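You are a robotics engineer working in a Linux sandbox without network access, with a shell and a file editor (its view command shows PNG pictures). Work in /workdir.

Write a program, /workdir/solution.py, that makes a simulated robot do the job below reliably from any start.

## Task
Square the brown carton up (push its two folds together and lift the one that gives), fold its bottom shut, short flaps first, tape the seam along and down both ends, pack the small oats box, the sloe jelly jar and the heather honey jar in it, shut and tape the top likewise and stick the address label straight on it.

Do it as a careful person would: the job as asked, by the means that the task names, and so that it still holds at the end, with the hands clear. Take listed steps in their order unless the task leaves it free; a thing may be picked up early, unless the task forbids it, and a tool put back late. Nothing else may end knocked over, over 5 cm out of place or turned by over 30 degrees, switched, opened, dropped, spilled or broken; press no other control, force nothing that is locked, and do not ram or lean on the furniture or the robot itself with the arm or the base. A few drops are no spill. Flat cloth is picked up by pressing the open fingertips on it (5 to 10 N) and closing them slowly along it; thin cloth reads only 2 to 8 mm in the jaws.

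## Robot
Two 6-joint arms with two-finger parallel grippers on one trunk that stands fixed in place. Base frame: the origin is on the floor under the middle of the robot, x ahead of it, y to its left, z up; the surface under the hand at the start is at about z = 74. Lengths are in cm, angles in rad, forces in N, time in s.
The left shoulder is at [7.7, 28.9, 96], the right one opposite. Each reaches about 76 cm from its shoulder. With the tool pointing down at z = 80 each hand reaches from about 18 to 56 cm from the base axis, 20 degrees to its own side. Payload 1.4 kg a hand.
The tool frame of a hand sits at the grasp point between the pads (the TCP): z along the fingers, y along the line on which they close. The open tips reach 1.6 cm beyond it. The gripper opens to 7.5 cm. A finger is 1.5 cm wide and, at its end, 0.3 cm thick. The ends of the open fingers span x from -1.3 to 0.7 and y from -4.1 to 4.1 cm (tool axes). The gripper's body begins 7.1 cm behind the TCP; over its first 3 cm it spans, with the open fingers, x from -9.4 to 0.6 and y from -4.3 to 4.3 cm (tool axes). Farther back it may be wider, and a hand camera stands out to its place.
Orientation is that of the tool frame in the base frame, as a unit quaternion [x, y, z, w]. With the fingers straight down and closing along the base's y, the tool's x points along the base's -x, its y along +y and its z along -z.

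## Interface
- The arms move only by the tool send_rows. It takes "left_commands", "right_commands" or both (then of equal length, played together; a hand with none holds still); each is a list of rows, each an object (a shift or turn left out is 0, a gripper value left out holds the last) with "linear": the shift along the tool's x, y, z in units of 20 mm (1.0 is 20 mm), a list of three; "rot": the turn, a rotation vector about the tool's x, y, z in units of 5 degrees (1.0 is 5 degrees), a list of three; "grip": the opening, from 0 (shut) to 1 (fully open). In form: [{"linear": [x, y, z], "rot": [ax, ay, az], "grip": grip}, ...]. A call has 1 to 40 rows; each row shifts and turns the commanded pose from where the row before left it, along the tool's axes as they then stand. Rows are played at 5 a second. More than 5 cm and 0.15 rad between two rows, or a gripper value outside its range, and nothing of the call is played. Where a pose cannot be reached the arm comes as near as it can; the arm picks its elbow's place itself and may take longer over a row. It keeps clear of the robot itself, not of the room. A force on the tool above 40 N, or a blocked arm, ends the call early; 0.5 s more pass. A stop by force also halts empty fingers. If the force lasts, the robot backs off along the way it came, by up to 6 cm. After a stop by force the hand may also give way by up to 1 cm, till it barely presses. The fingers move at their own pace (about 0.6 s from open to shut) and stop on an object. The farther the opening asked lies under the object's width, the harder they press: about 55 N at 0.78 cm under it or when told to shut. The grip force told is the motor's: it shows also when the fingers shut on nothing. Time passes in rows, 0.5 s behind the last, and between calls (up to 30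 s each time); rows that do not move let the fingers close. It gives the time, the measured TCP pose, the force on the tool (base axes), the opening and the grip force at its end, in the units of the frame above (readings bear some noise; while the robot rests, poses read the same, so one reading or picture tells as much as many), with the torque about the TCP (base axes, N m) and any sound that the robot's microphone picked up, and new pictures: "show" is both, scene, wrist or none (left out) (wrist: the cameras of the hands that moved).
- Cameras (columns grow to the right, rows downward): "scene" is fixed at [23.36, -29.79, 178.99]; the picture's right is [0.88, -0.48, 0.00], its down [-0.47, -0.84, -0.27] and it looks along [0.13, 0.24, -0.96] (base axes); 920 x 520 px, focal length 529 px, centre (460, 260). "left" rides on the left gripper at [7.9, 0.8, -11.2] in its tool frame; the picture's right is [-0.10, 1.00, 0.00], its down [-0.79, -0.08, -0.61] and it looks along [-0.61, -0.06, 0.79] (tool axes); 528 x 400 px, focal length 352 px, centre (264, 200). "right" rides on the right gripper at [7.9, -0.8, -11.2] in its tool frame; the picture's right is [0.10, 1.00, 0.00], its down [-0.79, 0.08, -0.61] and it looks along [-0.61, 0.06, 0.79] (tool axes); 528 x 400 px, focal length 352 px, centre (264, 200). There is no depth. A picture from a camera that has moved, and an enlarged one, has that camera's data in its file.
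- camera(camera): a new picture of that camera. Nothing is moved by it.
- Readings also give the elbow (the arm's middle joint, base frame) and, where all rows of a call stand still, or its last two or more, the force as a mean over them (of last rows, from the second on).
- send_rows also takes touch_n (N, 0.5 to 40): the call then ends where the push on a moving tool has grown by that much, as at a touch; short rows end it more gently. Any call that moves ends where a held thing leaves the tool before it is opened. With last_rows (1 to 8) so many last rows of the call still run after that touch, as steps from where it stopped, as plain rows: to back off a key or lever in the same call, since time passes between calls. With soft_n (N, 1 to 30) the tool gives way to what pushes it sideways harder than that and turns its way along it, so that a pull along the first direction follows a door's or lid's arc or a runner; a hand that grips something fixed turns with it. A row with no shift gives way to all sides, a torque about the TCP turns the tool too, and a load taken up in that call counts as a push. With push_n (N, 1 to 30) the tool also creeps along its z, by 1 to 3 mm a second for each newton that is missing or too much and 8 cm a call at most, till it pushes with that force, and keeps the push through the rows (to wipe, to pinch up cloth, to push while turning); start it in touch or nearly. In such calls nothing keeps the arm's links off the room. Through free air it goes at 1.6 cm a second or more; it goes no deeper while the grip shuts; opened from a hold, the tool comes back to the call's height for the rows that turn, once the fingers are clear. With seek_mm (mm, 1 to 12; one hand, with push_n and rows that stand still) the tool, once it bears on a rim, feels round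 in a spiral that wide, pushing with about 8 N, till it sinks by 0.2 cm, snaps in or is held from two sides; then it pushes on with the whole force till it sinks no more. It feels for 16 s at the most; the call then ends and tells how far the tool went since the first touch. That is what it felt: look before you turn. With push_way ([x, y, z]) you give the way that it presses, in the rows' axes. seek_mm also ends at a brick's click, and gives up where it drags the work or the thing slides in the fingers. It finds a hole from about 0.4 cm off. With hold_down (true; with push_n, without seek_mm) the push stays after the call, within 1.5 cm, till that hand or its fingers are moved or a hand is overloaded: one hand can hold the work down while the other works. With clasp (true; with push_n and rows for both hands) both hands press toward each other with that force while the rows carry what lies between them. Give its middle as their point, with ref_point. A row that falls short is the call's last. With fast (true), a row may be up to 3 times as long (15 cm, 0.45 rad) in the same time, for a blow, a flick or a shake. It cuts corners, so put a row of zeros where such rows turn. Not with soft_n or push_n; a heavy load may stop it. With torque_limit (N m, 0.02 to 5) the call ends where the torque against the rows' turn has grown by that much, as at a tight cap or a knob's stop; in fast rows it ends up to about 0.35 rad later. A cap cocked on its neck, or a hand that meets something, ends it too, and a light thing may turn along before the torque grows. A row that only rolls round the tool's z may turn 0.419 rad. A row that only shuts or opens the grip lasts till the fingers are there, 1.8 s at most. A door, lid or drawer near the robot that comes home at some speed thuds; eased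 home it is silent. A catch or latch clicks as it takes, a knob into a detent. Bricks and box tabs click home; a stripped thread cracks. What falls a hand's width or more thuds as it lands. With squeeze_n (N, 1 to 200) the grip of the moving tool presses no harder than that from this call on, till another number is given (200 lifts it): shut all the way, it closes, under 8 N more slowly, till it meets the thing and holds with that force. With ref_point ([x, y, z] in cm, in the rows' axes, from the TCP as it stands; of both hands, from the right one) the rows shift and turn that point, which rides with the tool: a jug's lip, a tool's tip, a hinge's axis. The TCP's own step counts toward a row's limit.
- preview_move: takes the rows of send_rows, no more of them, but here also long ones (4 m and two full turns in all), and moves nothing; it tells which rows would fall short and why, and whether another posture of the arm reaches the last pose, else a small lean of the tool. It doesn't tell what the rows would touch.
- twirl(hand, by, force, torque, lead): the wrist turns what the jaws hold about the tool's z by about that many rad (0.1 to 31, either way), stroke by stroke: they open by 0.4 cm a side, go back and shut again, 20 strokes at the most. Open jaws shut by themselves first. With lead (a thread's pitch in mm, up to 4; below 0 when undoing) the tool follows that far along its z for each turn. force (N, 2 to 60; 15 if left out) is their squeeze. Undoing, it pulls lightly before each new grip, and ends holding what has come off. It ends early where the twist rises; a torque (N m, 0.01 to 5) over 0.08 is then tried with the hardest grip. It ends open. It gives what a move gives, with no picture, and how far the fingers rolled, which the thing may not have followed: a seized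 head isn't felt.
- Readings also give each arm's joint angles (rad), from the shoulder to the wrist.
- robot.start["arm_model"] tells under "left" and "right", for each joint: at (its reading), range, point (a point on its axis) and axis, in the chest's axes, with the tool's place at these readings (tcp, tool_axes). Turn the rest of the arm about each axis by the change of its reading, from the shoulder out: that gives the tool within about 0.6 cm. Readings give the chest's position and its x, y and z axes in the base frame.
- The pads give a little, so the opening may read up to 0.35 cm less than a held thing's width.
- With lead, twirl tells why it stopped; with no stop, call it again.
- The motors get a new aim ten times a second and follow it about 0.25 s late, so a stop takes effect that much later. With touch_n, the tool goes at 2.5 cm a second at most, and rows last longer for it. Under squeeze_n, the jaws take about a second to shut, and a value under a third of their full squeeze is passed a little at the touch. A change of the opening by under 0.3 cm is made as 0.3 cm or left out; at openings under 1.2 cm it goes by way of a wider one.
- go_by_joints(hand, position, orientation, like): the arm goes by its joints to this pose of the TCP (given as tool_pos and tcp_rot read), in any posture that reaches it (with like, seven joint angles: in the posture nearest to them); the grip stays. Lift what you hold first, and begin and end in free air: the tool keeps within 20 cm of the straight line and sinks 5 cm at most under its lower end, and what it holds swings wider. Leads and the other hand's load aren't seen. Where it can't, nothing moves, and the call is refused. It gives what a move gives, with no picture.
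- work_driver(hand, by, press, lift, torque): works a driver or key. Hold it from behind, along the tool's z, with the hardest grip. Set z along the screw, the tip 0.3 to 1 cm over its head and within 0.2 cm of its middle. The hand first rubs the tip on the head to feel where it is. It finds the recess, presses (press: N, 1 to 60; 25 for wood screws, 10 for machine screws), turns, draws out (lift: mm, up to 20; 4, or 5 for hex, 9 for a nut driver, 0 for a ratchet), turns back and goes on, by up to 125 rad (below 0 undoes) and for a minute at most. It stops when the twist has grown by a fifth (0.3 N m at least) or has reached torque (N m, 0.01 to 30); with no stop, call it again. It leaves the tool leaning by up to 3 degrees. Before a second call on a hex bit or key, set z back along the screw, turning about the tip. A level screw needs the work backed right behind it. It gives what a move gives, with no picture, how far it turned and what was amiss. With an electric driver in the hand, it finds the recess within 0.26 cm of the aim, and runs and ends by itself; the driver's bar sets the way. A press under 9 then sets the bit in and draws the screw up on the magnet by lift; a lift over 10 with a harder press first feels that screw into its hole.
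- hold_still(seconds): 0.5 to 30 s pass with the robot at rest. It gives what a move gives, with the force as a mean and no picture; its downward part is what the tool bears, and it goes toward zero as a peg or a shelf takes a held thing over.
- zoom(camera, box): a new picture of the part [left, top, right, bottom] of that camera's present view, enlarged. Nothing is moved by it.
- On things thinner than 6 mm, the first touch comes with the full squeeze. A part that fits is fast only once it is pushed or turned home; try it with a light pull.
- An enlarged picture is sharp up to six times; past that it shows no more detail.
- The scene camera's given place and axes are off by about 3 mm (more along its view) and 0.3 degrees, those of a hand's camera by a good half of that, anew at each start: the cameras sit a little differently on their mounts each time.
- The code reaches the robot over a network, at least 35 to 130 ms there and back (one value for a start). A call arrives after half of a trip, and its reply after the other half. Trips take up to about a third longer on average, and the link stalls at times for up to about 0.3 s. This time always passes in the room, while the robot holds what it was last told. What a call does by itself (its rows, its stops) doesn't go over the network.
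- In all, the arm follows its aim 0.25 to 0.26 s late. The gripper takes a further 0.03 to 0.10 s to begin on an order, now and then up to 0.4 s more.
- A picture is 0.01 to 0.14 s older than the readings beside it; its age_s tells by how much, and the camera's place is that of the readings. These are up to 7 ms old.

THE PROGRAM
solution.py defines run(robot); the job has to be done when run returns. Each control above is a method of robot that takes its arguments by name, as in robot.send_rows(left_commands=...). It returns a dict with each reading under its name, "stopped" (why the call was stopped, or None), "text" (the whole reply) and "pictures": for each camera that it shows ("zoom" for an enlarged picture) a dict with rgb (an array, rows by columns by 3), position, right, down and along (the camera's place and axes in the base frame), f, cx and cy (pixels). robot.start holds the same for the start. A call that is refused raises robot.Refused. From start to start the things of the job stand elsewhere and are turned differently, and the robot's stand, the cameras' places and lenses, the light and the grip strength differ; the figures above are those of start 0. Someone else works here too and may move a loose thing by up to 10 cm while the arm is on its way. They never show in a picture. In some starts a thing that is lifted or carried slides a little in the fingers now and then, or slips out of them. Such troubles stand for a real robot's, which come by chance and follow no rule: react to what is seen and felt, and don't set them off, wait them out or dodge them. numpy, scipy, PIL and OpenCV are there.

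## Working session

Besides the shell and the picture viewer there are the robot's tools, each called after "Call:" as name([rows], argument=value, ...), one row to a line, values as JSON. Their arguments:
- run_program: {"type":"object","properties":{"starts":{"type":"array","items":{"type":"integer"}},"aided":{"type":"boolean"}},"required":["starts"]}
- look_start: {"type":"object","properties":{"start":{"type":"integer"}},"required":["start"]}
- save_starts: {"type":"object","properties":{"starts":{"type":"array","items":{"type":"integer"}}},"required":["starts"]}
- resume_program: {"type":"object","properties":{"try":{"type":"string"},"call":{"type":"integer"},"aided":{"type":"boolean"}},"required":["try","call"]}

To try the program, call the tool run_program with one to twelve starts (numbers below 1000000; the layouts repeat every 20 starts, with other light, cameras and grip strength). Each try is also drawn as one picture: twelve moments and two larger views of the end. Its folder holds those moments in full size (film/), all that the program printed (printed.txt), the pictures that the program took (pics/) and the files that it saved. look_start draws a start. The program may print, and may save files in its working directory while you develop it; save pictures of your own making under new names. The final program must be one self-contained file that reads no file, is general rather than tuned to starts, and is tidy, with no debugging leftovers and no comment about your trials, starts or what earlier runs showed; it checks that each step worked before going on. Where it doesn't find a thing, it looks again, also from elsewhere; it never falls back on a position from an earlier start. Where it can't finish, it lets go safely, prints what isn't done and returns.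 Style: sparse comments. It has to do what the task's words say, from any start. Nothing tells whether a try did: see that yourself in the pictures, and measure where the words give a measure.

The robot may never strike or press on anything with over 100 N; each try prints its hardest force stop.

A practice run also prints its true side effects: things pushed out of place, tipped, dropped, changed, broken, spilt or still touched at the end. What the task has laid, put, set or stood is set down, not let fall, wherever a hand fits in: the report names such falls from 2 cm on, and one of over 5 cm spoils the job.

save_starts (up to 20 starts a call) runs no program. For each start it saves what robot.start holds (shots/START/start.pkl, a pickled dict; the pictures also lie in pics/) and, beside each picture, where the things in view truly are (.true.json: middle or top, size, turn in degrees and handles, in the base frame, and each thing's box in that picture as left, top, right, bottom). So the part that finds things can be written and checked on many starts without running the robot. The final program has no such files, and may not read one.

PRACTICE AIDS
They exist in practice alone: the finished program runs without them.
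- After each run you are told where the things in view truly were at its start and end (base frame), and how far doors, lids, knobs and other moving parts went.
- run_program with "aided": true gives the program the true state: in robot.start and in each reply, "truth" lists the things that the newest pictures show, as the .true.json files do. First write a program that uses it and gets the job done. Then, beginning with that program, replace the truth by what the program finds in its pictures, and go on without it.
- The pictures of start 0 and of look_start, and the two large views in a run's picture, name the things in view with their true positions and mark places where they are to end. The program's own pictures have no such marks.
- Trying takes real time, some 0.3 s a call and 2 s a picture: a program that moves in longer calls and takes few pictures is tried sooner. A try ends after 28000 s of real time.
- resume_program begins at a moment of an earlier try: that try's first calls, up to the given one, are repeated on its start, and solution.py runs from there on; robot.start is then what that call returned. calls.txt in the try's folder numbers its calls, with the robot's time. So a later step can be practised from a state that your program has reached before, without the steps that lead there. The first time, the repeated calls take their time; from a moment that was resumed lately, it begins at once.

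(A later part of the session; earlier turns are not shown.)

Call:
run_program(starts=[0,1,2,3,4,5,6,7,8,9], aided=true)

```text
start 0: the program ran to its end; ended at 3 s after 4 calls; force stops 0; side effects: none; picture: runs/014_start0/film.png
truly, at the start (base frame, cm): brown carton middle [39.6, -16.6, 74.2], turned -102.0 degrees; small oats box middle [27.4, 16.5, 75.8], turned 49.0 degrees; brown carton inside top [35.2, -15.6, 81.8], turned -102.0 degrees; sloe jelly jar middle [29.7, 4.3, 77.1], turned 36.0 degrees; heather honey jar middle [37.1, 23.5, 77.1], turned -93.0 degrees; address label middle [51.0, 15.4, 81.5], turned -59.0 degrees; brown carton left bottom flap middle [32.0, -11.3, 74.8], turned to 0.0 degrees (shut 90.0, open 0.0); brown carton front bottom flap middle [30.9, -14.6, 74.2], turned to 0.0 degrees (shut 90.0, open 0.0); brown carton left wall middle [40.3, -13.1, 74.8], turned to 2.0 degrees (shut 90.0, open 0.0); brown carton left top flap middle [48.6, -15.0, 74.8], turned to 0.0 degrees (shut 90.0, open 0.0); brown carton back bottom flap middle [27.7, -29.3, 75.1], turned to 0.0 degrees (shut 90.0, open 0.0); brown carton front top flap middle [48.2, -18.5, 74.2], turned to 0.0 degrees (shut 90.0, open 0.0); label feeder middle [53.2, 16.7, 77.7], turned -59.0 degrees; brown carton back wall middle [36.3, -31.2, 75.1], turned to 178.0 degrees (shut 90.0, open 0.0); brown carton back top flap middle [45.0, -33.1, 75.1], turned to 0.0 degrees (shut 90.0, open 0.0)
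truly, at the end (base frame, cm): brown carton middle [39.6, -16.6, 74.2], turned -102.0 degrees; small oats box middle [27.4, 16.5, 75.8], turned 49.0 degrees; brown carton inside top [35.2, -15.6, 81.8], turned -102.0 degrees; sloe jelly jar middle [29.7, 4.3, 77.1], turned 36.0 degrees; heather honey jar middle [37.1, 23.5, 77.1], turned -93.0 degrees; address label middle [51.0, 15.4, 81.5], turned -59.0 degrees; brown carton right bottom flap middle [27.3, -32.8, 74.4], turned to -0.0 degrees (shut 90.0, open 0.0); brown carton right wall middle [35.6, -34.7, 74.4], turned to 2.0 degrees (shut 90.0, open 0.0); brown carton back bottom flap middle [27.7, -29.3, 75.1], turned to 0.0 degrees (shut 90.0, open 0.0); brown carton back wall middle [36.3, -31.2, 75.1], turned to 178.0 degrees (shut 90.0, open 0.0); brown carton right top flap middle [43.9, -36.5, 74.4], turned to -0.0 degrees (shut 90.0, open 0.0); red tape gun middle [47.3, -58.9, 76.9], turned -5.0 degrees; label feeder middle [53.2, 16.7, 77.7], turned -59.0 degrees; brown carton back top flap middle [45.0, -33.1, 75.1], turned to 0.0 degrees (shut 90.0, open 0.0)
truly, parts that move: brown carton left bottom flap turns from 90 (shut) to 0 (open) degrees: 0 at the start, 0 to 0 on the way, 0 at the end; brown carton front bottom flap turns from 90 (shut) to 0 (open) degrees: 0 at the start, 0 to 0 on the way, 0 at the end; brown carton left wall turns from 90 (shut) to 0 (open) degrees: 2 at the start, 2 to 2 on the way, 2 at the end; brown carton left top flap turns from 90 (shut) to 0 (open) degrees: 0 at the start, 0 to 0 on the way, 0 at the end; brown carton back bottom flap turns from 90 (shut) to 0 (open) degrees: 0 at the start, 0 to 0 on the way, 0 at the end; brown carton front top flap turns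 from 90 (shut) to 0 (open) degrees: 0 at the start, 0 to 0 on the way, 0 at the end; brown carton back wall turns from 90 (shut) to 0 (open) degrees: 178 at the start, 178 to 178 on the way, 178 at the end; brown carton back top flap turns from 90 (shut) to 0 (open) degrees: 0 at the start, 0 to 0 on the way, 0 at the end

start 1: the program ran to its end; ended at 3 s after 4 calls; force stops 0; side effects: none; picture: runs/014_start1/film.png
truly, at the start (base frame, cm): brown carton middle [40.1, -21.4, 74.2], turned -64.0 degrees; small oats box middle [34.3, -2.8, 75.8], turned 89.0 degrees; brown carton inside top [36.1, -23.3, 81.8], turned -64.0 degrees; sloe jelly jar middle [27.0, 19.0, 77.1], turned 145.0 degrees; heather honey jar middle [26.5, 9.5, 77.1], turned -51.0 degrees; address label middle [44.1, 1.3, 81.5], turned -84.0 degrees; brown carton left bottom flap middle [30.9, -21.9, 74.8], turned to 0.0 degrees (shut 90.0, open 0.0); brown carton left wall middle [38.5, -18.2, 74.8], turned to 2.0 degrees (shut 90.0, open 0.0); brown carton front bottom flap middle [32.1, -25.3, 74.2], turned to 0.0 degrees (shut 90.0, open 0.0); label feeder middle [46.7, 1.6, 77.7], turned -84.0 degrees; brown carton left top flap middle [46.2, -14.6, 74.8], turned to 0.0 degrees (shut 90.0, open 0.0); brown carton front top flap middle [48.1, -17.6, 74.2], turned to 0.0 degrees (shut 90.0, open 0.0); brown carton back bottom flap middle [38.6, -38.8, 75.1], turned to 0.0 degrees (shut 90.0, open 0.0); brown carton back wall middle [46.6, -34.9, 75.1], turned to 178.0 degrees (shut 90.0, open 0.0); brown carton back top flap middle [54.6, -31.1, 75.1], turned to 0.0 degrees (shut 90.0, open 0.0); carton leaflet middle [71.9, -32.1, 87.3], turned -77.0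 degrees
truly, at the end (base frame, cm): brown carton middle [40.1, -21.4, 74.2], turned -64.0 degrees; small oats box middle [34.3, -2.8, 75.8], turned 89.0 degrees; brown carton inside top [36.1, -23.3, 81.8], turned -64.0 degrees; sloe jelly jar middle [27.0, 19.0, 77.1], turned 145.0 degrees; heather honey jar middle [26.5, 9.5, 77.1], turned -51.0 degrees; address label middle [44.1, 1.3, 81.5], turned -84.0 degrees; brown carton back bottom flap middle [38.6, -38.8, 75.1], turned to 0.0 degrees (shut 90.0, open 0.0); red tape gun middle [44.4, -65.4, 76.9], turned -11.0 degrees; brown carton back wall middle [46.6, -34.9, 75.1], turned to 178.0 degrees (shut 90.0, open 0.0); brown carton front bottom flap middle [32.1, -25.3, 74.2], turned to 0.0 degrees (shut 90.0, open 0.0); brown carton left bottom flap middle [30.9, -21.9, 74.8], turned to 0.0 degrees (shut 90.0, open 0.0)
truly, parts that move: brown carton left bottom flap turns from 90 (shut) to 0 (open) degrees: 0 at the start, 0 to 0 on the way, 0 at the end; brown carton left wall turns from 90 (shut) to 0 (open) degrees: 2 at the start, 2 to 2 on the way, 2 at the end; brown carton front bottom flap turns from 90 (shut) to 0 (open) degrees: 0 at the start, 0 to 0 on the way, 0 at the end; brown carton left top flap turns from 90 (shut) to 0 (open) degrees: 0 at the start, 0 to 0 on the way, 0 at the end; brown carton front top flap turns from 90 (shut) to 0 (open) degrees: 0 at the start, 0 to 0 on the way, 0 at the end; brown carton back bottom flap turns from 90 (shut) to 0 (open) degrees: 0 at the start, 0 to 0 on the way, 0 at the end; brown carton back wall turns from 90 (shut) to 0 (open) degrees: 178 at the start, 178 to 178 on the way, 178 at the end; brown carton back top flap turns from 90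 (shut) to 0 (open) degrees: 0 at the start, 0 to 0 on the way, 0 at the end

start 2: the program ran to its end; ended at 3 s after 4 calls; force stops 0; side effects: none; picture: runs/014_start2/film.png
truly, at the start (base frame, cm): brown carton middle [34.8, -13.6, 74.2], turned -87.0 degrees; small oats box middle [28.6, 32.1, 75.8], turned -26.0 degrees; brown carton inside top [30.4, -13.8, 81.8], turned -87.0 degrees; sloe jelly jar middle [22.2, 13.4, 77.1], turned 87.0 degrees; heather honey jar middle [35.9, 7.0, 77.1], turned -150.0 degrees; address label middle [44.8, 21.3, 81.5], turned -109.0 degrees; brown carton left bottom flap middle [26.2, -10.5, 74.8], turned to 0.0 degrees (shut 90.0, open 0.0); brown carton left wall middle [34.7, -10.1, 74.8], turned to 2.0 degrees (shut 90.0, open 0.0); brown carton front bottom flap middle [26.0, -14.0, 74.2], turned to 0.0 degrees (shut 90.0, open 0.0); label feeder middle [47.2, 20.4, 77.7], turned -109.0 degrees; brown carton left top flap middle [43.1, -9.6, 74.8], turned to 0.0 degrees (shut 90.0, open 0.0); brown carton front top flap middle [43.7, -13.1, 74.2], turned to 0.0 degrees (shut 90.0, open 0.0); brown carton back wall middle [35.6, -28.5, 75.1], turned to 178.0 degrees (shut 90.0, open 0.0); brown carton back bottom flap middle [26.7, -29.0, 75.1], turned to 0.0 degrees (shut 90.0, open 0.0); brown carton back top flap middle [44.5, -28.1, 75.1], turned to 0.0 degrees (shut 90.0, open 0.0); carton leaflet middle [67.3, -13.8, 87.3], turned -94.0 degrees
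truly, at the end (base frame, cm): brown carton middle [34.8, -13.6, 74.2], turned -87.0 degrees; small oats box middle [28.6, 32.1, 75.8], turned -26.0 degrees; brown carton inside top [30.4, -13.8, 81.8], turned -87.0 degrees; sloe jelly jar middle [22.2, 13.4, 77.1], turned 87.0 degrees; heather honey jar middle [35.9, 7.0, 77.1], turned -150.0 degrees; address label middle [44.8, 21.3, 81.5], turned -109.0 degrees; red tape gun middle [38.7, -54.4, 76.9], turned 24.0 degrees; label feeder middle [47.2, 20.4, 77.7], turned -109.0 degrees; brown carton right bottom flap middle [27.3, -32.5, 74.4], turned to -0.0 degrees (shut 90.0, open 0.0); brown carton back bottom flap middle [26.7, -29.0, 75.1], turned to 0.0 degrees (shut 90.0, open 0.0); brown carton right wall middle [35.8, -32.1, 74.4], turned to 2.0 degrees (shut 90.0, open 0.0); brown carton back wall middle [35.6, -28.5, 75.1], turned to 178.0 degrees (shut 90.0, open 0.0); brown carton right top flap middle [44.3, -31.6, 74.4], turned to -0.0 degrees (shut 90.0, open 0.0); brown carton back top flap middle [44.5, -28.1, 75.1], turned to 0.0 degrees (shut 90.0, open 0.0)
truly, parts that move: brown carton left bottom flap turns from 90 (shut) to 0 (open) degrees: 0 at the start, 0 to 0 on the way, 0 at the end; brown carton left wall turns from 90 (shut) to 0 (open) degrees: 2 at the start, 2 to 2 on the way, 2 at the end; brown carton front bottom flap turns from 90 (shut) to 0 (open) degrees: 0 at the start, 0 to 0 on the way, 0 at the end; brown carton left top flap turns from 90 (shut) to 0 (open) degrees: 0 at the start, 0 to 0 on the way, 0 at the end; brown carton front top flap turns from 90 (shut) to 0 (open) degrees: 0 at the start, 0 to 0 on the way, 0 at the end; brown carton back wall turns from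 90 (shut) to 0 (open) degrees: 178 at the start, 178 to 178 on the way, 178 at the end; brown carton back bottom flap turns from 90 (shut) to 0 (open) degrees: 0 at the start, 0 to 0 on the way, 0 at the end; brown carton back top flap turns from 90 (shut) to 0 (open) degrees: 0 at the start, 0 to 0 on the way, 0 at the end

start 3: the program ran to its end; ended at 3 s after 4 calls; force stops 0; side effects: none; picture: runs/014_start3/film.png
truly, at the start (base frame, cm): brown carton middle [41.6, -11.0, 74.2], turned -82.0 degrees; small oats box middle [35.7, 31.1, 75.8], turned 81.0 degrees; brown carton inside top [37.1, -11.6, 81.8], turned -82.0 degrees; sloe jelly jar middle [40.1, 8.2, 77.1], turned -162.0 degrees; heather honey jar middle [53.6, 11.1, 77.1], turned -24.0 degrees; address label middle [46.5, 25.1, 81.5], turned -107.0 degrees; brown carton left bottom flap middle [32.7, -8.7, 74.8], turned to 0.0 degrees (shut 90.0, open 0.0); brown carton front bottom flap middle [32.8, -12.3, 74.2], turned to 0.0 degrees (shut 90.0, open 0.0); label feeder middle [49.0, 24.3, 77.7], turned -107.0 degrees; brown carton left wall middle [41.1, -7.5, 74.8], turned to 2.0 degrees (shut 90.0, open 0.0); brown carton back bottom flap middle [34.9, -27.1, 75.1], turned to 0.0 degrees (shut 90.0, open 0.0); brown carton left top flap middle [49.5, -6.3, 74.8], turned to 0.0 degrees (shut 90.0, open 0.0); brown carton back wall middle [43.7, -25.8, 75.1], turned to 178.0 degrees (shut 90.0, open 0.0); brown carton front top flap middle [50.4, -9.7, 74.2], turned to 0.0 degrees (shut 90.0, open 0.0); brown carton back top flap middle [52.5, -24.6, 75.1], turned to 0.0 degrees (shut 90.0, open 0.0)
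truly, at the end (base frame, cm): brown carton middle [41.6, -11.0, 74.2], turned -82.0 degrees; small oats box middle [35.7, 31.1, 75.8], turned 81.0 degrees; brown carton inside top [37.1, -11.6, 81.8], turned -82.0 degrees; sloe jelly jar middle [40.1, 8.2, 77.1], turned -162.0 degrees; heather honey jar middle [53.6, 11.1, 77.1], turned -24.0 degrees; address label middle [46.5, 25.1, 81.5], turned -107.0 degrees; label feeder middle [49.0, 24.3, 77.7], turned -107.0 degrees; brown carton right bottom flap middle [35.8, -30.5, 74.4], turned to -0.0 degrees (shut 90.0, open 0.0); brown carton back bottom flap middle [34.9, -27.1, 75.1], turned to 0.0 degrees (shut 90.0, open 0.0); red tape gun middle [50.8, -52.9, 76.9], turned 23.0 degrees; brown carton right wall middle [44.2, -29.3, 74.4], turned to 2.0 degrees (shut 90.0, open 0.0); brown carton back wall middle [43.7, -25.8, 75.1], turned to 178.0 degrees (shut 90.0, open 0.0)
truly, parts that move: brown carton left bottom flap turns from 90 (shut) to 0 (open) degrees: 0 at the start, 0 to 0 on the way, 0 at the end; brown carton front bottom flap turns from 90 (shut) to 0 (open) degrees: 0 at the start, 0 to 0 on the way, 0 at the end; brown carton left wall turns from 90 (shut) to 0 (open) degrees: 2 at the start, 2 to 2 on the way, 2 at the end; brown carton back bottom flap turns from 90 (shut) to 0 (open) degrees: 0 at the start, 0 to 0 on the way, 0 at the end; brown carton left top flap turns from 90 (shut) to 0 (open) degrees: 0 at the start, 0 to 0 on the way, 0 at the end; brown carton back wall turns from 90 (shut) to 0 (open) degrees: 178 at the start, 178 to 178 on the way, 178 at the end; brown carton front top flap turns from 90 (shut) to 0 (open) degrees: 0 at the start, 0 to 0 on the way, 0 at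 the end; brown carton back top flap turns from 90 (shut) to 0 (open) degrees: 0 at the start, 0 to 0 on the way, 0 at the end

start 4: the program ran to its end; ended at 3 s after 4 calls; force stops 0; side effects: none; picture: runs/014_start4/film.png
truly, at the start (base frame, cm): brown carton middle [38.0, -22.9, 74.2], turned -79.0 degrees; small oats box middle [22.5, 12.3, 75.8], turned -65.0 degrees; brown carton inside top [33.6, -23.7, 81.8], turned -79.0 degrees; sloe jelly jar middle [34.3, 1.7, 77.1], turned 156.0 degrees; heather honey jar middle [20.8, -5.6, 77.1], turned -68.0 degrees; address label middle [48.3, 9.3, 81.5], turned -104.0 degrees; brown carton left bottom flap middle [29.0, -21.0, 74.8], turned to 0.0 degrees (shut 90.0, open 0.0); brown carton left wall middle [37.3, -19.4, 74.8], turned to 2.0 degrees (shut 90.0, open 0.0); brown carton front bottom flap middle [29.3, -24.5, 74.2], turned to 0.0 degrees (shut 90.0, open 0.0); brown carton left top flap middle [45.7, -17.8, 74.8], turned to 0.0 degrees (shut 90.0, open 0.0); brown carton front top flap middle [46.7, -21.2, 74.2], turned to 0.0 degrees (shut 90.0, open 0.0); brown carton back bottom flap middle [32.1, -39.3, 75.1], turned to 0.0 degrees (shut 90.0, open 0.0); brown carton back wall middle [40.8, -37.6, 75.1], turned to 178.0 degrees (shut 90.0, open 0.0); brown carton back top flap middle [49.5, -35.9, 75.1], turned to 0.0 degrees (shut 90.0, open 0.0); label feeder middle [50.8, 8.7, 77.7], turned -104.0 degrees; carton leaflet middle [67.5, -23.6, 87.3], turned -76.0 degrees
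truly, at the end (base frame, cm): small oats box middle [22.5, 12.3, 75.8], turned -65.0 degrees; brown carton inside top [33.6, -23.7, 81.8], turned -79.0 degrees; sloe jelly jar middle [34.3, 1.7, 77.1], turned 156.0 degrees; heather honey jar middle [20.8, -5.6, 77.1], turned -68.0 degrees; address label middle [48.3, 9.3, 81.5], turned -104.0 degrees; brown carton back bottom flap middle [32.1, -39.3, 75.1], turned to 0.0 degrees (shut 90.0, open 0.0); red tape gun middle [41.0, -61.4, 76.9], turned 31.0 degrees; brown carton back wall middle [40.8, -37.6, 75.1], turned to 178.0 degrees (shut 90.0, open 0.0); brown carton front bottom flap middle [29.3, -24.5, 74.2], turned to 0.0 degrees (shut 90.0, open 0.0); brown carton back top flap middle [49.5, -35.9, 75.1], turned to 0.0 degrees (shut 90.0, open 0.0); label feeder middle [50.8, 8.7, 77.7], turned -104.0 degrees; brown carton left bottom flap middle [29.0, -21.0, 74.8], turned to 0.0 degrees (shut 90.0, open 0.0)
truly, parts that move: brown carton left bottom flap turns from 90 (shut) to 0 (open) degrees: 0 at the start, 0 to 0 on the way, 0 at the end; brown carton left wall turns from 90 (shut) to 0 (open) degrees: 2 at the start, 2 to 2 on the way, 2 at the end; brown carton front bottom flap turns from 90 (shut) to 0 (open) degrees: 0 at the start, 0 to 0 on the way, 0 at the end; brown carton left top flap turns from 90 (shut) to 0 (open) degrees: 0 at the start, 0 to 0 on the way, 0 at the end; brown carton front top flap turns from 90 (shut) to 0 (open) degrees: 0 at the start, 0 to 0 on the way, 0 at the end; brown carton back bottom flap turns from 90 (shut) to 0 (open) degrees: 0 at the start, 0 to 0 on the way, 0 at the end; brown carton back wall turns from 90 (shut) to 0 (open) degrees: 178 at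 the start, 178 to 178 on the way, 178 at the end; brown carton back top flap turns from 90 (shut) to 0 (open) degrees: 0 at the start, 0 to 0 on the way, 0 at the end

start 5: the program ran to its end; ended at 3 s after 4 calls; force stops 0; side effects: none; picture: runs/014_start5/film.png
truly, at the start (base frame, cm): brown carton middle [26.2, -29.3, 74.2], turned -81.0 degrees; small oats box middle [33.4, -0.5, 75.8], turned -38.0 degrees; brown carton inside top [21.8, -30.1, 81.8], turned -81.0 degrees; sloe jelly jar middle [21.3, 6.8, 77.1], turned -121.0 degrees; heather honey jar middle [33.5, 17.6, 77.1], turned -169.0 degrees; address label middle [51.1, 2.1, 81.5], turned -78.0 degrees; brown carton left wall middle [25.7, -25.9, 74.8], turned to 2.0 degrees (shut 90.0, open 0.0); brown carton left top flap middle [34.1, -24.5, 74.8], turned to 0.0 degrees (shut 90.0, open 0.0); brown carton front top flap middle [35.0, -27.9, 74.2], turned to 0.0 degrees (shut 90.0, open 0.0); brown carton left bottom flap middle [17.3, -27.2, 74.8], turned to 0.0 degrees (shut 90.0, open 0.0); brown carton front bottom flap middle [17.5, -30.8, 74.2], turned to 0.0 degrees (shut 90.0, open 0.0); brown carton back wall middle [28.7, -44.1, 75.1], turned to 178.0 degrees (shut 90.0, open 0.0); brown carton back top flap middle [37.5, -42.7, 75.1], turned to 0.0 degrees (shut 90.0, open 0.0); brown carton back bottom flap middle [19.9, -45.6, 75.1], turned to 0.0 degrees (shut 90.0, open 0.0); carton leaflet middle [63.5, -31.6, 87.3], turned -90.0 degrees; red tape gun middle [39.6, -64.5, 76.9], turned 15.0 degrees
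truly, at the end (base frame, cm): brown carton middle [26.2, -29.3, 74.2], turned -81.0 degrees; small oats box middle [33.4, -0.5, 75.8], turned -38.0 degrees; brown carton inside top [21.8, -30.1, 81.8], turned -81.0 degrees; sloe jelly jar middle [21.3, 6.8, 77.1], turned -121.0 degrees; heather honey jar middle [33.5, 17.6, 77.1], turned -169.0 degrees; address label middle [51.1, 2.1, 81.5], turned -78.0 degrees; brown carton back wall middle [28.7, -44.1, 75.1], turned to 178.0 degrees (shut 90.0, open 0.0); brown carton back bottom flap middle [19.9, -45.6, 75.1], turned to 0.0 degrees (shut 90.0, open 0.0); brown carton back top flap middle [37.5, -42.7, 75.1], turned to 0.0 degrees (shut 90.0, open 0.0); red tape gun middle [39.6, -64.5, 76.9], turned 15.0 degrees; brown carton front bottom flap middle [17.5, -30.8, 74.2], turned to 0.0 degrees (shut 90.0, open 0.0); brown carton left wall middle [25.7, -25.9, 74.8], turned to 2.0 degrees (shut 90.0, open 0.0); brown carton front top flap middle [35.0, -27.9, 74.2], turned to 0.0 degrees (shut 90.0, open 0.0); brown carton left bottom flap middle [17.3, -27.2, 74.8], turned to 0.0 degrees (shut 90.0, open 0.0); brown carton left top flap middle [34.1, -24.5, 74.8], turned to 0.0 degrees (shut 90.0, open 0.0)
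truly, parts that move: brown carton left wall turns from 90 (shut) to 0 (open) degrees: 2 at the start, 2 to 2 on the way, 2 at the end; brown carton left top flap turns from 90 (shut) to 0 (open) degrees: 0 at the start, 0 to 0 on the way, 0 at the end; brown carton front top flap turns from 90 (shut) to 0 (open) degrees: 0 at the start, 0 to 0 on the way, 0 at the end; brown carton left bottom flap turns from 90 (shut) to 0 (open) degrees: 0 at the start, 0 to 0 on the way, 0 at the end; brown carton front bottom flap turns from 90 (shut) to 0 (open) degrees: 0 at the start, 0 to 0 on the way, 0 at the end; brown carton back wall turns from 90 (shut) to 0 (open) degrees: 178 at the start, 178 to 178 on the way, 178 at the end; brown carton back top flap turns from 90 (shut) to 0 (open) degrees: 0 at the start, 0 to 0 on the way, 0 at the end; brown carton back bottom flap turns from 90 (shut) to 0 (open) degrees: 0 at the start, 0 to 0 on the way, 0 at the end

start 6: the program ran to its end; ended at 4 s after 4 calls; force stops 0; side effects: none; picture: runs/014_start6/film.png
truly, at the start (base frame, cm): brown carton middle [29.2, -5.2, 74.2], turned -91.0 degrees; small oats box middle [39.5, 27.8, 75.8], turned 75.0 degrees; brown carton inside top [24.8, -5.1, 81.8], turned -91.0 degrees; sloe jelly jar middle [32.4, 11.3, 77.1], turned 141.0 degrees; heather honey jar middle [23.5, 15.5, 77.1], turned -40.0 degrees; address label middle [55.0, 18.5, 81.5], turned -126.0 degrees; brown carton left wall middle [29.3, -1.7, 74.8], turned to 2.0 degrees (shut 90.0, open 0.0); brown carton left bottom flap middle [20.8, -1.6, 74.8], turned to 0.0 degrees (shut 90.0, open 0.0); brown carton front bottom flap middle [20.4, -5.1, 74.2], turned to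 0.0 degrees (shut 90.0, open 0.0); brown carton left top flap middle [37.8, -1.8, 74.8], turned to 0.0 degrees (shut 90.0, open 0.0); brown carton front top flap middle [38.1, -5.3, 74.2], turned to 0.0 degrees (shut 90.0, open 0.0); brown carton back wall middle [29.1, -20.2, 75.1], turned to 178.0 degrees (shut 90.0, open 0.0); brown carton back bottom flap middle [20.2, -20.1, 75.1], turned to 0.0 degrees (shut 90.0, open 0.0); brown carton back top flap middle [38.0, -20.3, 75.1], turned to 0.0 degrees (shut 90.0, open 0.0); label feeder middle [57.1, 16.9, 77.7], turned -126.0 degrees
truly, at the end (base frame, cm): brown carton middle [29.2, -5.2, 74.2], turned -91.0 degrees; small oats box middle [39.5, 27.8, 75.8], turned 75.0 degrees; brown carton inside top [24.8, -5.1, 81.8], turned -91.0 degrees; sloe jelly jar middle [32.4, 11.3, 77.1], turned 141.0 degrees; heather honey jar middle [23.5, 15.5, 77.1], turned -40.0 degrees; address label middle [55.0, 18.5, 81.5], turned -126.0 degrees; red tape gun middle [38.7, -50.3, 76.9], turned 18.0 degrees; brown carton right wall middle [29.0, -23.7, 74.4], turned to 2.0 degrees (shut 90.0, open 0.0); label feeder middle [57.1, 16.9, 77.7], turned -126.0 degrees; brown carton right bottom flap middle [20.6, -23.6, 74.4], turned to -0.0 degrees (shut 90.0, open 0.0); brown carton right top flap middle [37.5, -23.8, 74.4], turned to -0.0 degrees (shut 90.0, open 0.0); brown carton back wall middle [29.1, -20.2, 75.1], turned to 178.0 degrees (shut 90.0, open 0.0); brown carton back bottom flap middle [20.2, -20.1, 75.1], turned to 0.0 degrees (shut 90.0, open 0.0); brown carton back top flap middle [38.0, -20.3, 75.1], turned to 0.0 degrees (shut 90.0, open 0.0)
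truly, parts that move: brown carton left wall turns from 90 (shut) to 0 (open) degrees: 2 at the start, 2 to 2 on the way, 2 at the end; brown carton left bottom flap turns from 90 (shut) to 0 (open) degrees: 0 at the start, 0 to 0 on the way, 0 at the end; brown carton front bottom flap turns from 90 (shut) to 0 (open) degrees: 0 at the start, 0 to 0 on the way, 0 at the end; brown carton left top flap turns from 90 (shut) to 0 (open) degrees: 0 at the start, 0 to 0 on the way, 0 at the end; brown carton front top flap turns from 90 (shut) to 0 (open) degrees: 0 at the start, 0 to 0 on the way, 0 at the end; brown carton back wall turns from 90 (shut) to 0 (open) degrees: 178 at the start, 178 to 178 on the way, 178 at the end; brown carton back bottom flap turns from 90 (shut) to 0 (open) degrees: 0 at the start, 0 to 0 on the way, 0 at the end; brown carton back top flap turns from 90 (shut) to 0 (open) degrees: 0 at the start, 0 to 0 on the way, 0 at the end

start 7: the program ran to its end; ended at 3 s after 4 calls; force stops 0; side effects: none; picture: runs/014_start7/film.png
truly, at the start (base frame, cm): brown carton middle [38.3, -16.7, 74.2], turned -110.0 degrees; small oats box middle [46.3, 27.3, 75.8], turned 80.0 degrees; brown carton inside top [34.1, -15.2, 81.8], turned -110.0 degrees; sloe jelly jar middle [28.2, 15.1, 77.1], turned -118.0 degrees; heather honey jar middle [23.0, 27.1, 77.1], turned 69.0 degrees; address label middle [45.1, 9.6, 81.5], turned -124.0 degrees; brown carton left bottom flap middle [31.5, -10.5, 74.8], turned to 0.0 degrees (shut 90.0, open 0.0); brown carton front bottom flap middle [29.9, -13.7, 74.2], turned to 0.0 degrees (shut 90.0, open 0.0); brown carton left wall middle [39.5, -13.4, 74.8], turned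 to 2.0 degrees (shut 90.0, open 0.0); label feeder middle [47.3, 8.1, 77.7], turned -124.0 degrees; brown carton back bottom flap middle [24.8, -27.8, 75.1], turned to 0.0 degrees (shut 90.0, open 0.0); brown carton back wall middle [33.2, -30.8, 75.1], turned to 178.0 degrees (shut 90.0, open 0.0); brown carton left top flap middle [47.5, -16.3, 74.8], turned to 0.0 degrees (shut 90.0, open 0.0); brown carton front top flap middle [46.6, -19.7, 74.2], turned to 0.0 degrees (shut 90.0, open 0.0); brown carton back top flap middle [41.6, -33.8, 75.1], turned to 0.0 degrees (shut 90.0, open 0.0)
truly, at the end (base frame, cm): brown carton middle [38.3, -16.7, 74.2], turned -110.0 degrees; small oats box middle [46.3, 27.3, 75.8], turned 80.0 degrees; brown carton inside top [34.1, -15.2, 81.8], turned -110.0 degrees; sloe jelly jar middle [28.2, 15.1, 77.1], turned -118.0 degrees; heather honey jar middle [23.0, 27.1, 77.1], turned 69.0 degrees; address label middle [45.1, 9.6, 81.5], turned -124.0 degrees; red tape gun middle [43.5, -52.5, 76.9], turned 24.0 degrees; brown carton right wall middle [32.0, -34.1, 74.4], turned to 2.0 degrees (shut 90.0, open 0.0); brown carton right top flap middle [40.0, -37.0, 74.4], turned to -0.0 degrees (shut 90.0, open 0.0); brown carton right bottom flap middle [24.0, -31.2, 74.4], turned to -0.0 degrees (shut 90.0, open 0.0); brown carton back wall middle [33.2, -30.8, 75.1], turned to 178.0 degrees (shut 90.0, open 0.0); brown carton back top flap middle [41.6, -33.8, 75.1], turned to 0.0 degrees (shut 90.0, open 0.0); brown carton back bottom flap middle [24.8, -27.8, 75.1], turned to 0.0 degrees (shut 90.0, open 0.0); label feeder middle [47.3, 8.1, 77.7], turned -124.0 degrees
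truly, parts that move: brown carton left bottom flap turns from 90 (shut) to 0 (open) degrees: 0 at the start, 0 to 0 on the way, 0 at the end; brown carton front bottom flap turns from 90 (shut) to 0 (open) degrees: 0 at the start, 0 to 0 on the way, 0 at the end; brown carton left wall turns from 90 (shut) to 0 (open) degrees: 2 at the start, 2 to 2 on the way, 2 at the end; brown carton back bottom flap turns from 90 (shut) to 0 (open) degrees: 0 at the start, 0 to 0 on the way, 0 at the end; brown carton back wall turns from 90 (shut) to 0 (open) degrees: 178 at the start, 178 to 178 on the way, 178 at the end; brown carton left top flap turns from 90 (shut) to 0 (open) degrees: 0 at the start, 0 to 0 on the way, 0 at the end; brown carton front top flap turns from 90 (shut) to 0 (open) degrees: 0 at the start, 0 to 0 on the way, 0 at the end; brown carton back top flap turns from 90 (shut) to 0 (open) degrees: 0 at the start, 0 to 0 on the way, 0 at the end

start 8: the program ran to its end; ended at 3 s after 4 calls; force stops 0; side effects: none; picture: runs/014_start8/film.png
truly, at the start (base frame, cm): brown carton middle [42.9, -22.2, 74.2], turned -76.0 degrees; small oats box middle [49.9, -3.3, 75.8], turned 52.0 degrees; brown carton inside top [38.6, -23.3, 81.8], turned -76.0 degrees; sloe jelly jar middle [31.3, 8.4, 77.1], turned -130.0 degrees; heather honey jar middle [43.7, 8.4, 77.1], turned -165.0 degrees; address label middle [59.7, 12.2, 81.5], turned -55.0 degrees; brown carton left bottom flap middle [33.8, -20.9, 74.8], turned to 0.0 degrees (shut 90.0, open 0.0); brown carton front bottom flap middle [34.3, -24.4, 74.2], turned to 0.0 degrees (shut 90.0, open 0.0); brown carton left wall middle [42.0, -18.8, 74.8], turned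 to 2.0 degrees (shut 90.0, open 0.0); brown carton back bottom flap middle [38.0, -38.9, 75.1], turned to 0.0 degrees (shut 90.0, open 0.0); brown carton back wall middle [46.6, -36.7, 75.1], turned to 178.0 degrees (shut 90.0, open 0.0); brown carton left top flap middle [50.2, -16.7, 74.8], turned to 0.0 degrees (shut 90.0, open 0.0); brown carton front top flap middle [51.5, -20.0, 74.2], turned to 0.0 degrees (shut 90.0, open 0.0); label feeder middle [61.9, 13.7, 77.7], turned -55.0 degrees; brown carton back top flap middle [55.2, -34.5, 75.1], turned to 0.0 degrees (shut 90.0, open 0.0)
truly, at the end (base frame, cm): brown carton middle [42.9, -22.2, 74.2], turned -76.0 degrees; small oats box middle [49.9, -3.3, 75.8], turned 52.0 degrees; brown carton inside top [38.6, -23.3, 81.8], turned -76.0 degrees; sloe jelly jar middle [31.3, 8.4, 77.1], turned -130.0 degrees; heather honey jar middle [43.7, 8.4, 77.1], turned -165.0 degrees; address label middle [59.7, 12.2, 81.5], turned -55.0 degrees; brown carton back bottom flap middle [38.0, -38.9, 75.1], turned to 0.0 degrees (shut 90.0, open 0.0); brown carton back wall middle [46.6, -36.7, 75.1], turned to 178.0 degrees (shut 90.0, open 0.0); brown carton front bottom flap middle [34.3, -24.4, 74.2], turned to 0.0 degrees (shut 90.0, open 0.0); brown carton left bottom flap middle [33.8, -20.9, 74.8], turned to 0.0 degrees (shut 90.0, open 0.0)
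truly, parts that move: brown carton left bottom flap turns from 90 (shut) to 0 (open) degrees: 0 at the start, 0 to 0 on the way, 0 at the end; brown carton front bottom flap turns from 90 (shut) to 0 (open) degrees: 0 at the start, 0 to 0 on the way, 0 at the end; brown carton left wall turns from 90 (shut) to 0 (open) degrees: 2 at the start, 2 to 2 on the way, 2 at the end; brown carton back bottom flap turns from 90 (shut) to 0 (open) degrees: 0 at the start, 0 to 0 on the way, 0 at the end; brown carton back wall turns from 90 (shut) to 0 (open) degrees: 178 at the start, 178 to 178 on the way, 178 at the end; brown carton left top flap turns from 90 (shut) to 0 (open) degrees: 0 at the start, 0 to 0 on the way, 0 at the end; brown carton front top flap turns from 90 (shut) to 0 (open) degrees: 0 at the start, 0 to 0 on the way, 0 at the end; brown carton back top flap turns from 90 (shut) to 0 (open) degrees: 0 at the start, 0 to 0 on the way, 0 at the end

start 9: the program ran to its end; ended at 3 s after 4 calls; force stops 0; side effects: none; picture: runs/014_start9/film.png
truly, at the start (base frame, cm): brown carton middle [43.7, -22.5, 74.2], turned -68.0 degrees; small oats box middle [35.0, 12.3, 75.8], turned 74.0 degrees; brown carton inside top [39.6, -24.2, 81.8], turned -68.0 degrees; sloe jelly jar middle [29.6, -1.8, 77.1], turned -122.0 degrees; heather honey jar middle [41.3, 0.0, 77.1], turned -61.0 degrees; address label middle [55.3, 7.7, 81.5], turned -96.0 degrees; brown carton left bottom flap middle [34.5, -22.5, 74.8], turned to 0.0 degrees (shut 90.0, open 0.0); brown carton front bottom flap middle [35.5, -25.9, 74.2], turned to 0.0 degrees (shut 90.0, open 0.0); brown carton left wall middle [42.4, -19.3, 74.8], turned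 to 2.0 degrees (shut 90.0, open 0.0); brown carton back bottom flap middle [41.1, -39.7, 75.1], turned to 0.0 degrees (shut 90.0, open 0.0); brown carton back wall middle [49.4, -36.4, 75.1], turned to 178.0 degrees (shut 90.0, open 0.0); brown carton left top flap middle [50.3, -16.1, 74.8], turned to 0.0 degrees (shut 90.0, open 0.0); label feeder middle [57.9, 7.4, 77.7], turned -96.0 degrees; brown carton front top flap middle [51.9, -19.2, 74.2], turned to 0.0 degrees (shut 90.0, open 0.0); brown carton back top flap middle [57.6, -33.1, 75.1], turned to 0.0 degrees (shut 90.0, open 0.0); red tape gun middle [47.8, -62.5, 76.9], turned 31.0 degrees
truly, at the end (base frame, cm): brown carton middle [43.7, -22.5, 74.2], turned -68.0 degrees; small oats box middle [35.0, 12.3, 75.8], turned 74.0 degrees; brown carton inside top [39.6, -24.2, 81.8], turned -68.0 degrees; sloe jelly jar middle [29.6, -1.8, 77.1], turned -122.0 degrees; heather honey jar middle [41.3, 0.0, 77.1], turned -61.0 degrees; address label middle [55.3, 7.7, 81.5], turned -96.0 degrees; brown carton back bottom flap middle [41.1, -39.7, 75.1], turned to 0.0 degrees (shut 90.0, open 0.0); red tape gun middle [47.8, -62.5, 76.9], turned 31.0 degrees; brown carton back wall middle [49.4, -36.4, 75.1], turned to 178.0 degrees (shut 90.0, open 0.0); brown carton front bottom flap middle [35.5, -25.9, 74.2], turned to 0.0 degrees (shut 90.0, open 0.0); brown carton left bottom flap middle [34.5, -22.5, 74.8], turned to 0.0 degrees (shut 90.0, open 0.0)
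truly, parts that move: brown carton left bottom flap turns from 90 (shut) to 0 (open) degrees: 0 at the start, 0 to 0 on the way, 0 at the end; brown carton front bottom flap turns from 90 (shut) to 0 (open) degrees: 0 at the start, 0 to 0 on the way, 0 at the end; brown carton left wall turns from 90 (shut) to 0 (open) degrees: 2 at the start, 2 to 2 on the way, 2 at the end; brown carton back bottom flap turns from 90 (shut) to 0 (open) degrees: 0 at the start, 0 to 0 on the way, 0 at the end; brown carton back wall turns from 90 (shut) to 0 (open) degrees: 178 at the start, 178 to 178 on the way, 178 at the end; brown carton left top flap turns from 90 (shut) to 0 (open) degrees: 0 at the start, 0 to 0 on the way, 0 at the end; brown carton front top flap turns from 90 (shut) to 0 (open) degrees: 0 at the start, 0 to 0 on the way, 0 at the end; brown carton back top flap turns from 90 (shut) to 0 (open) degrees: 0 at the start, 0 to 0 on the way, 0 at the end
```

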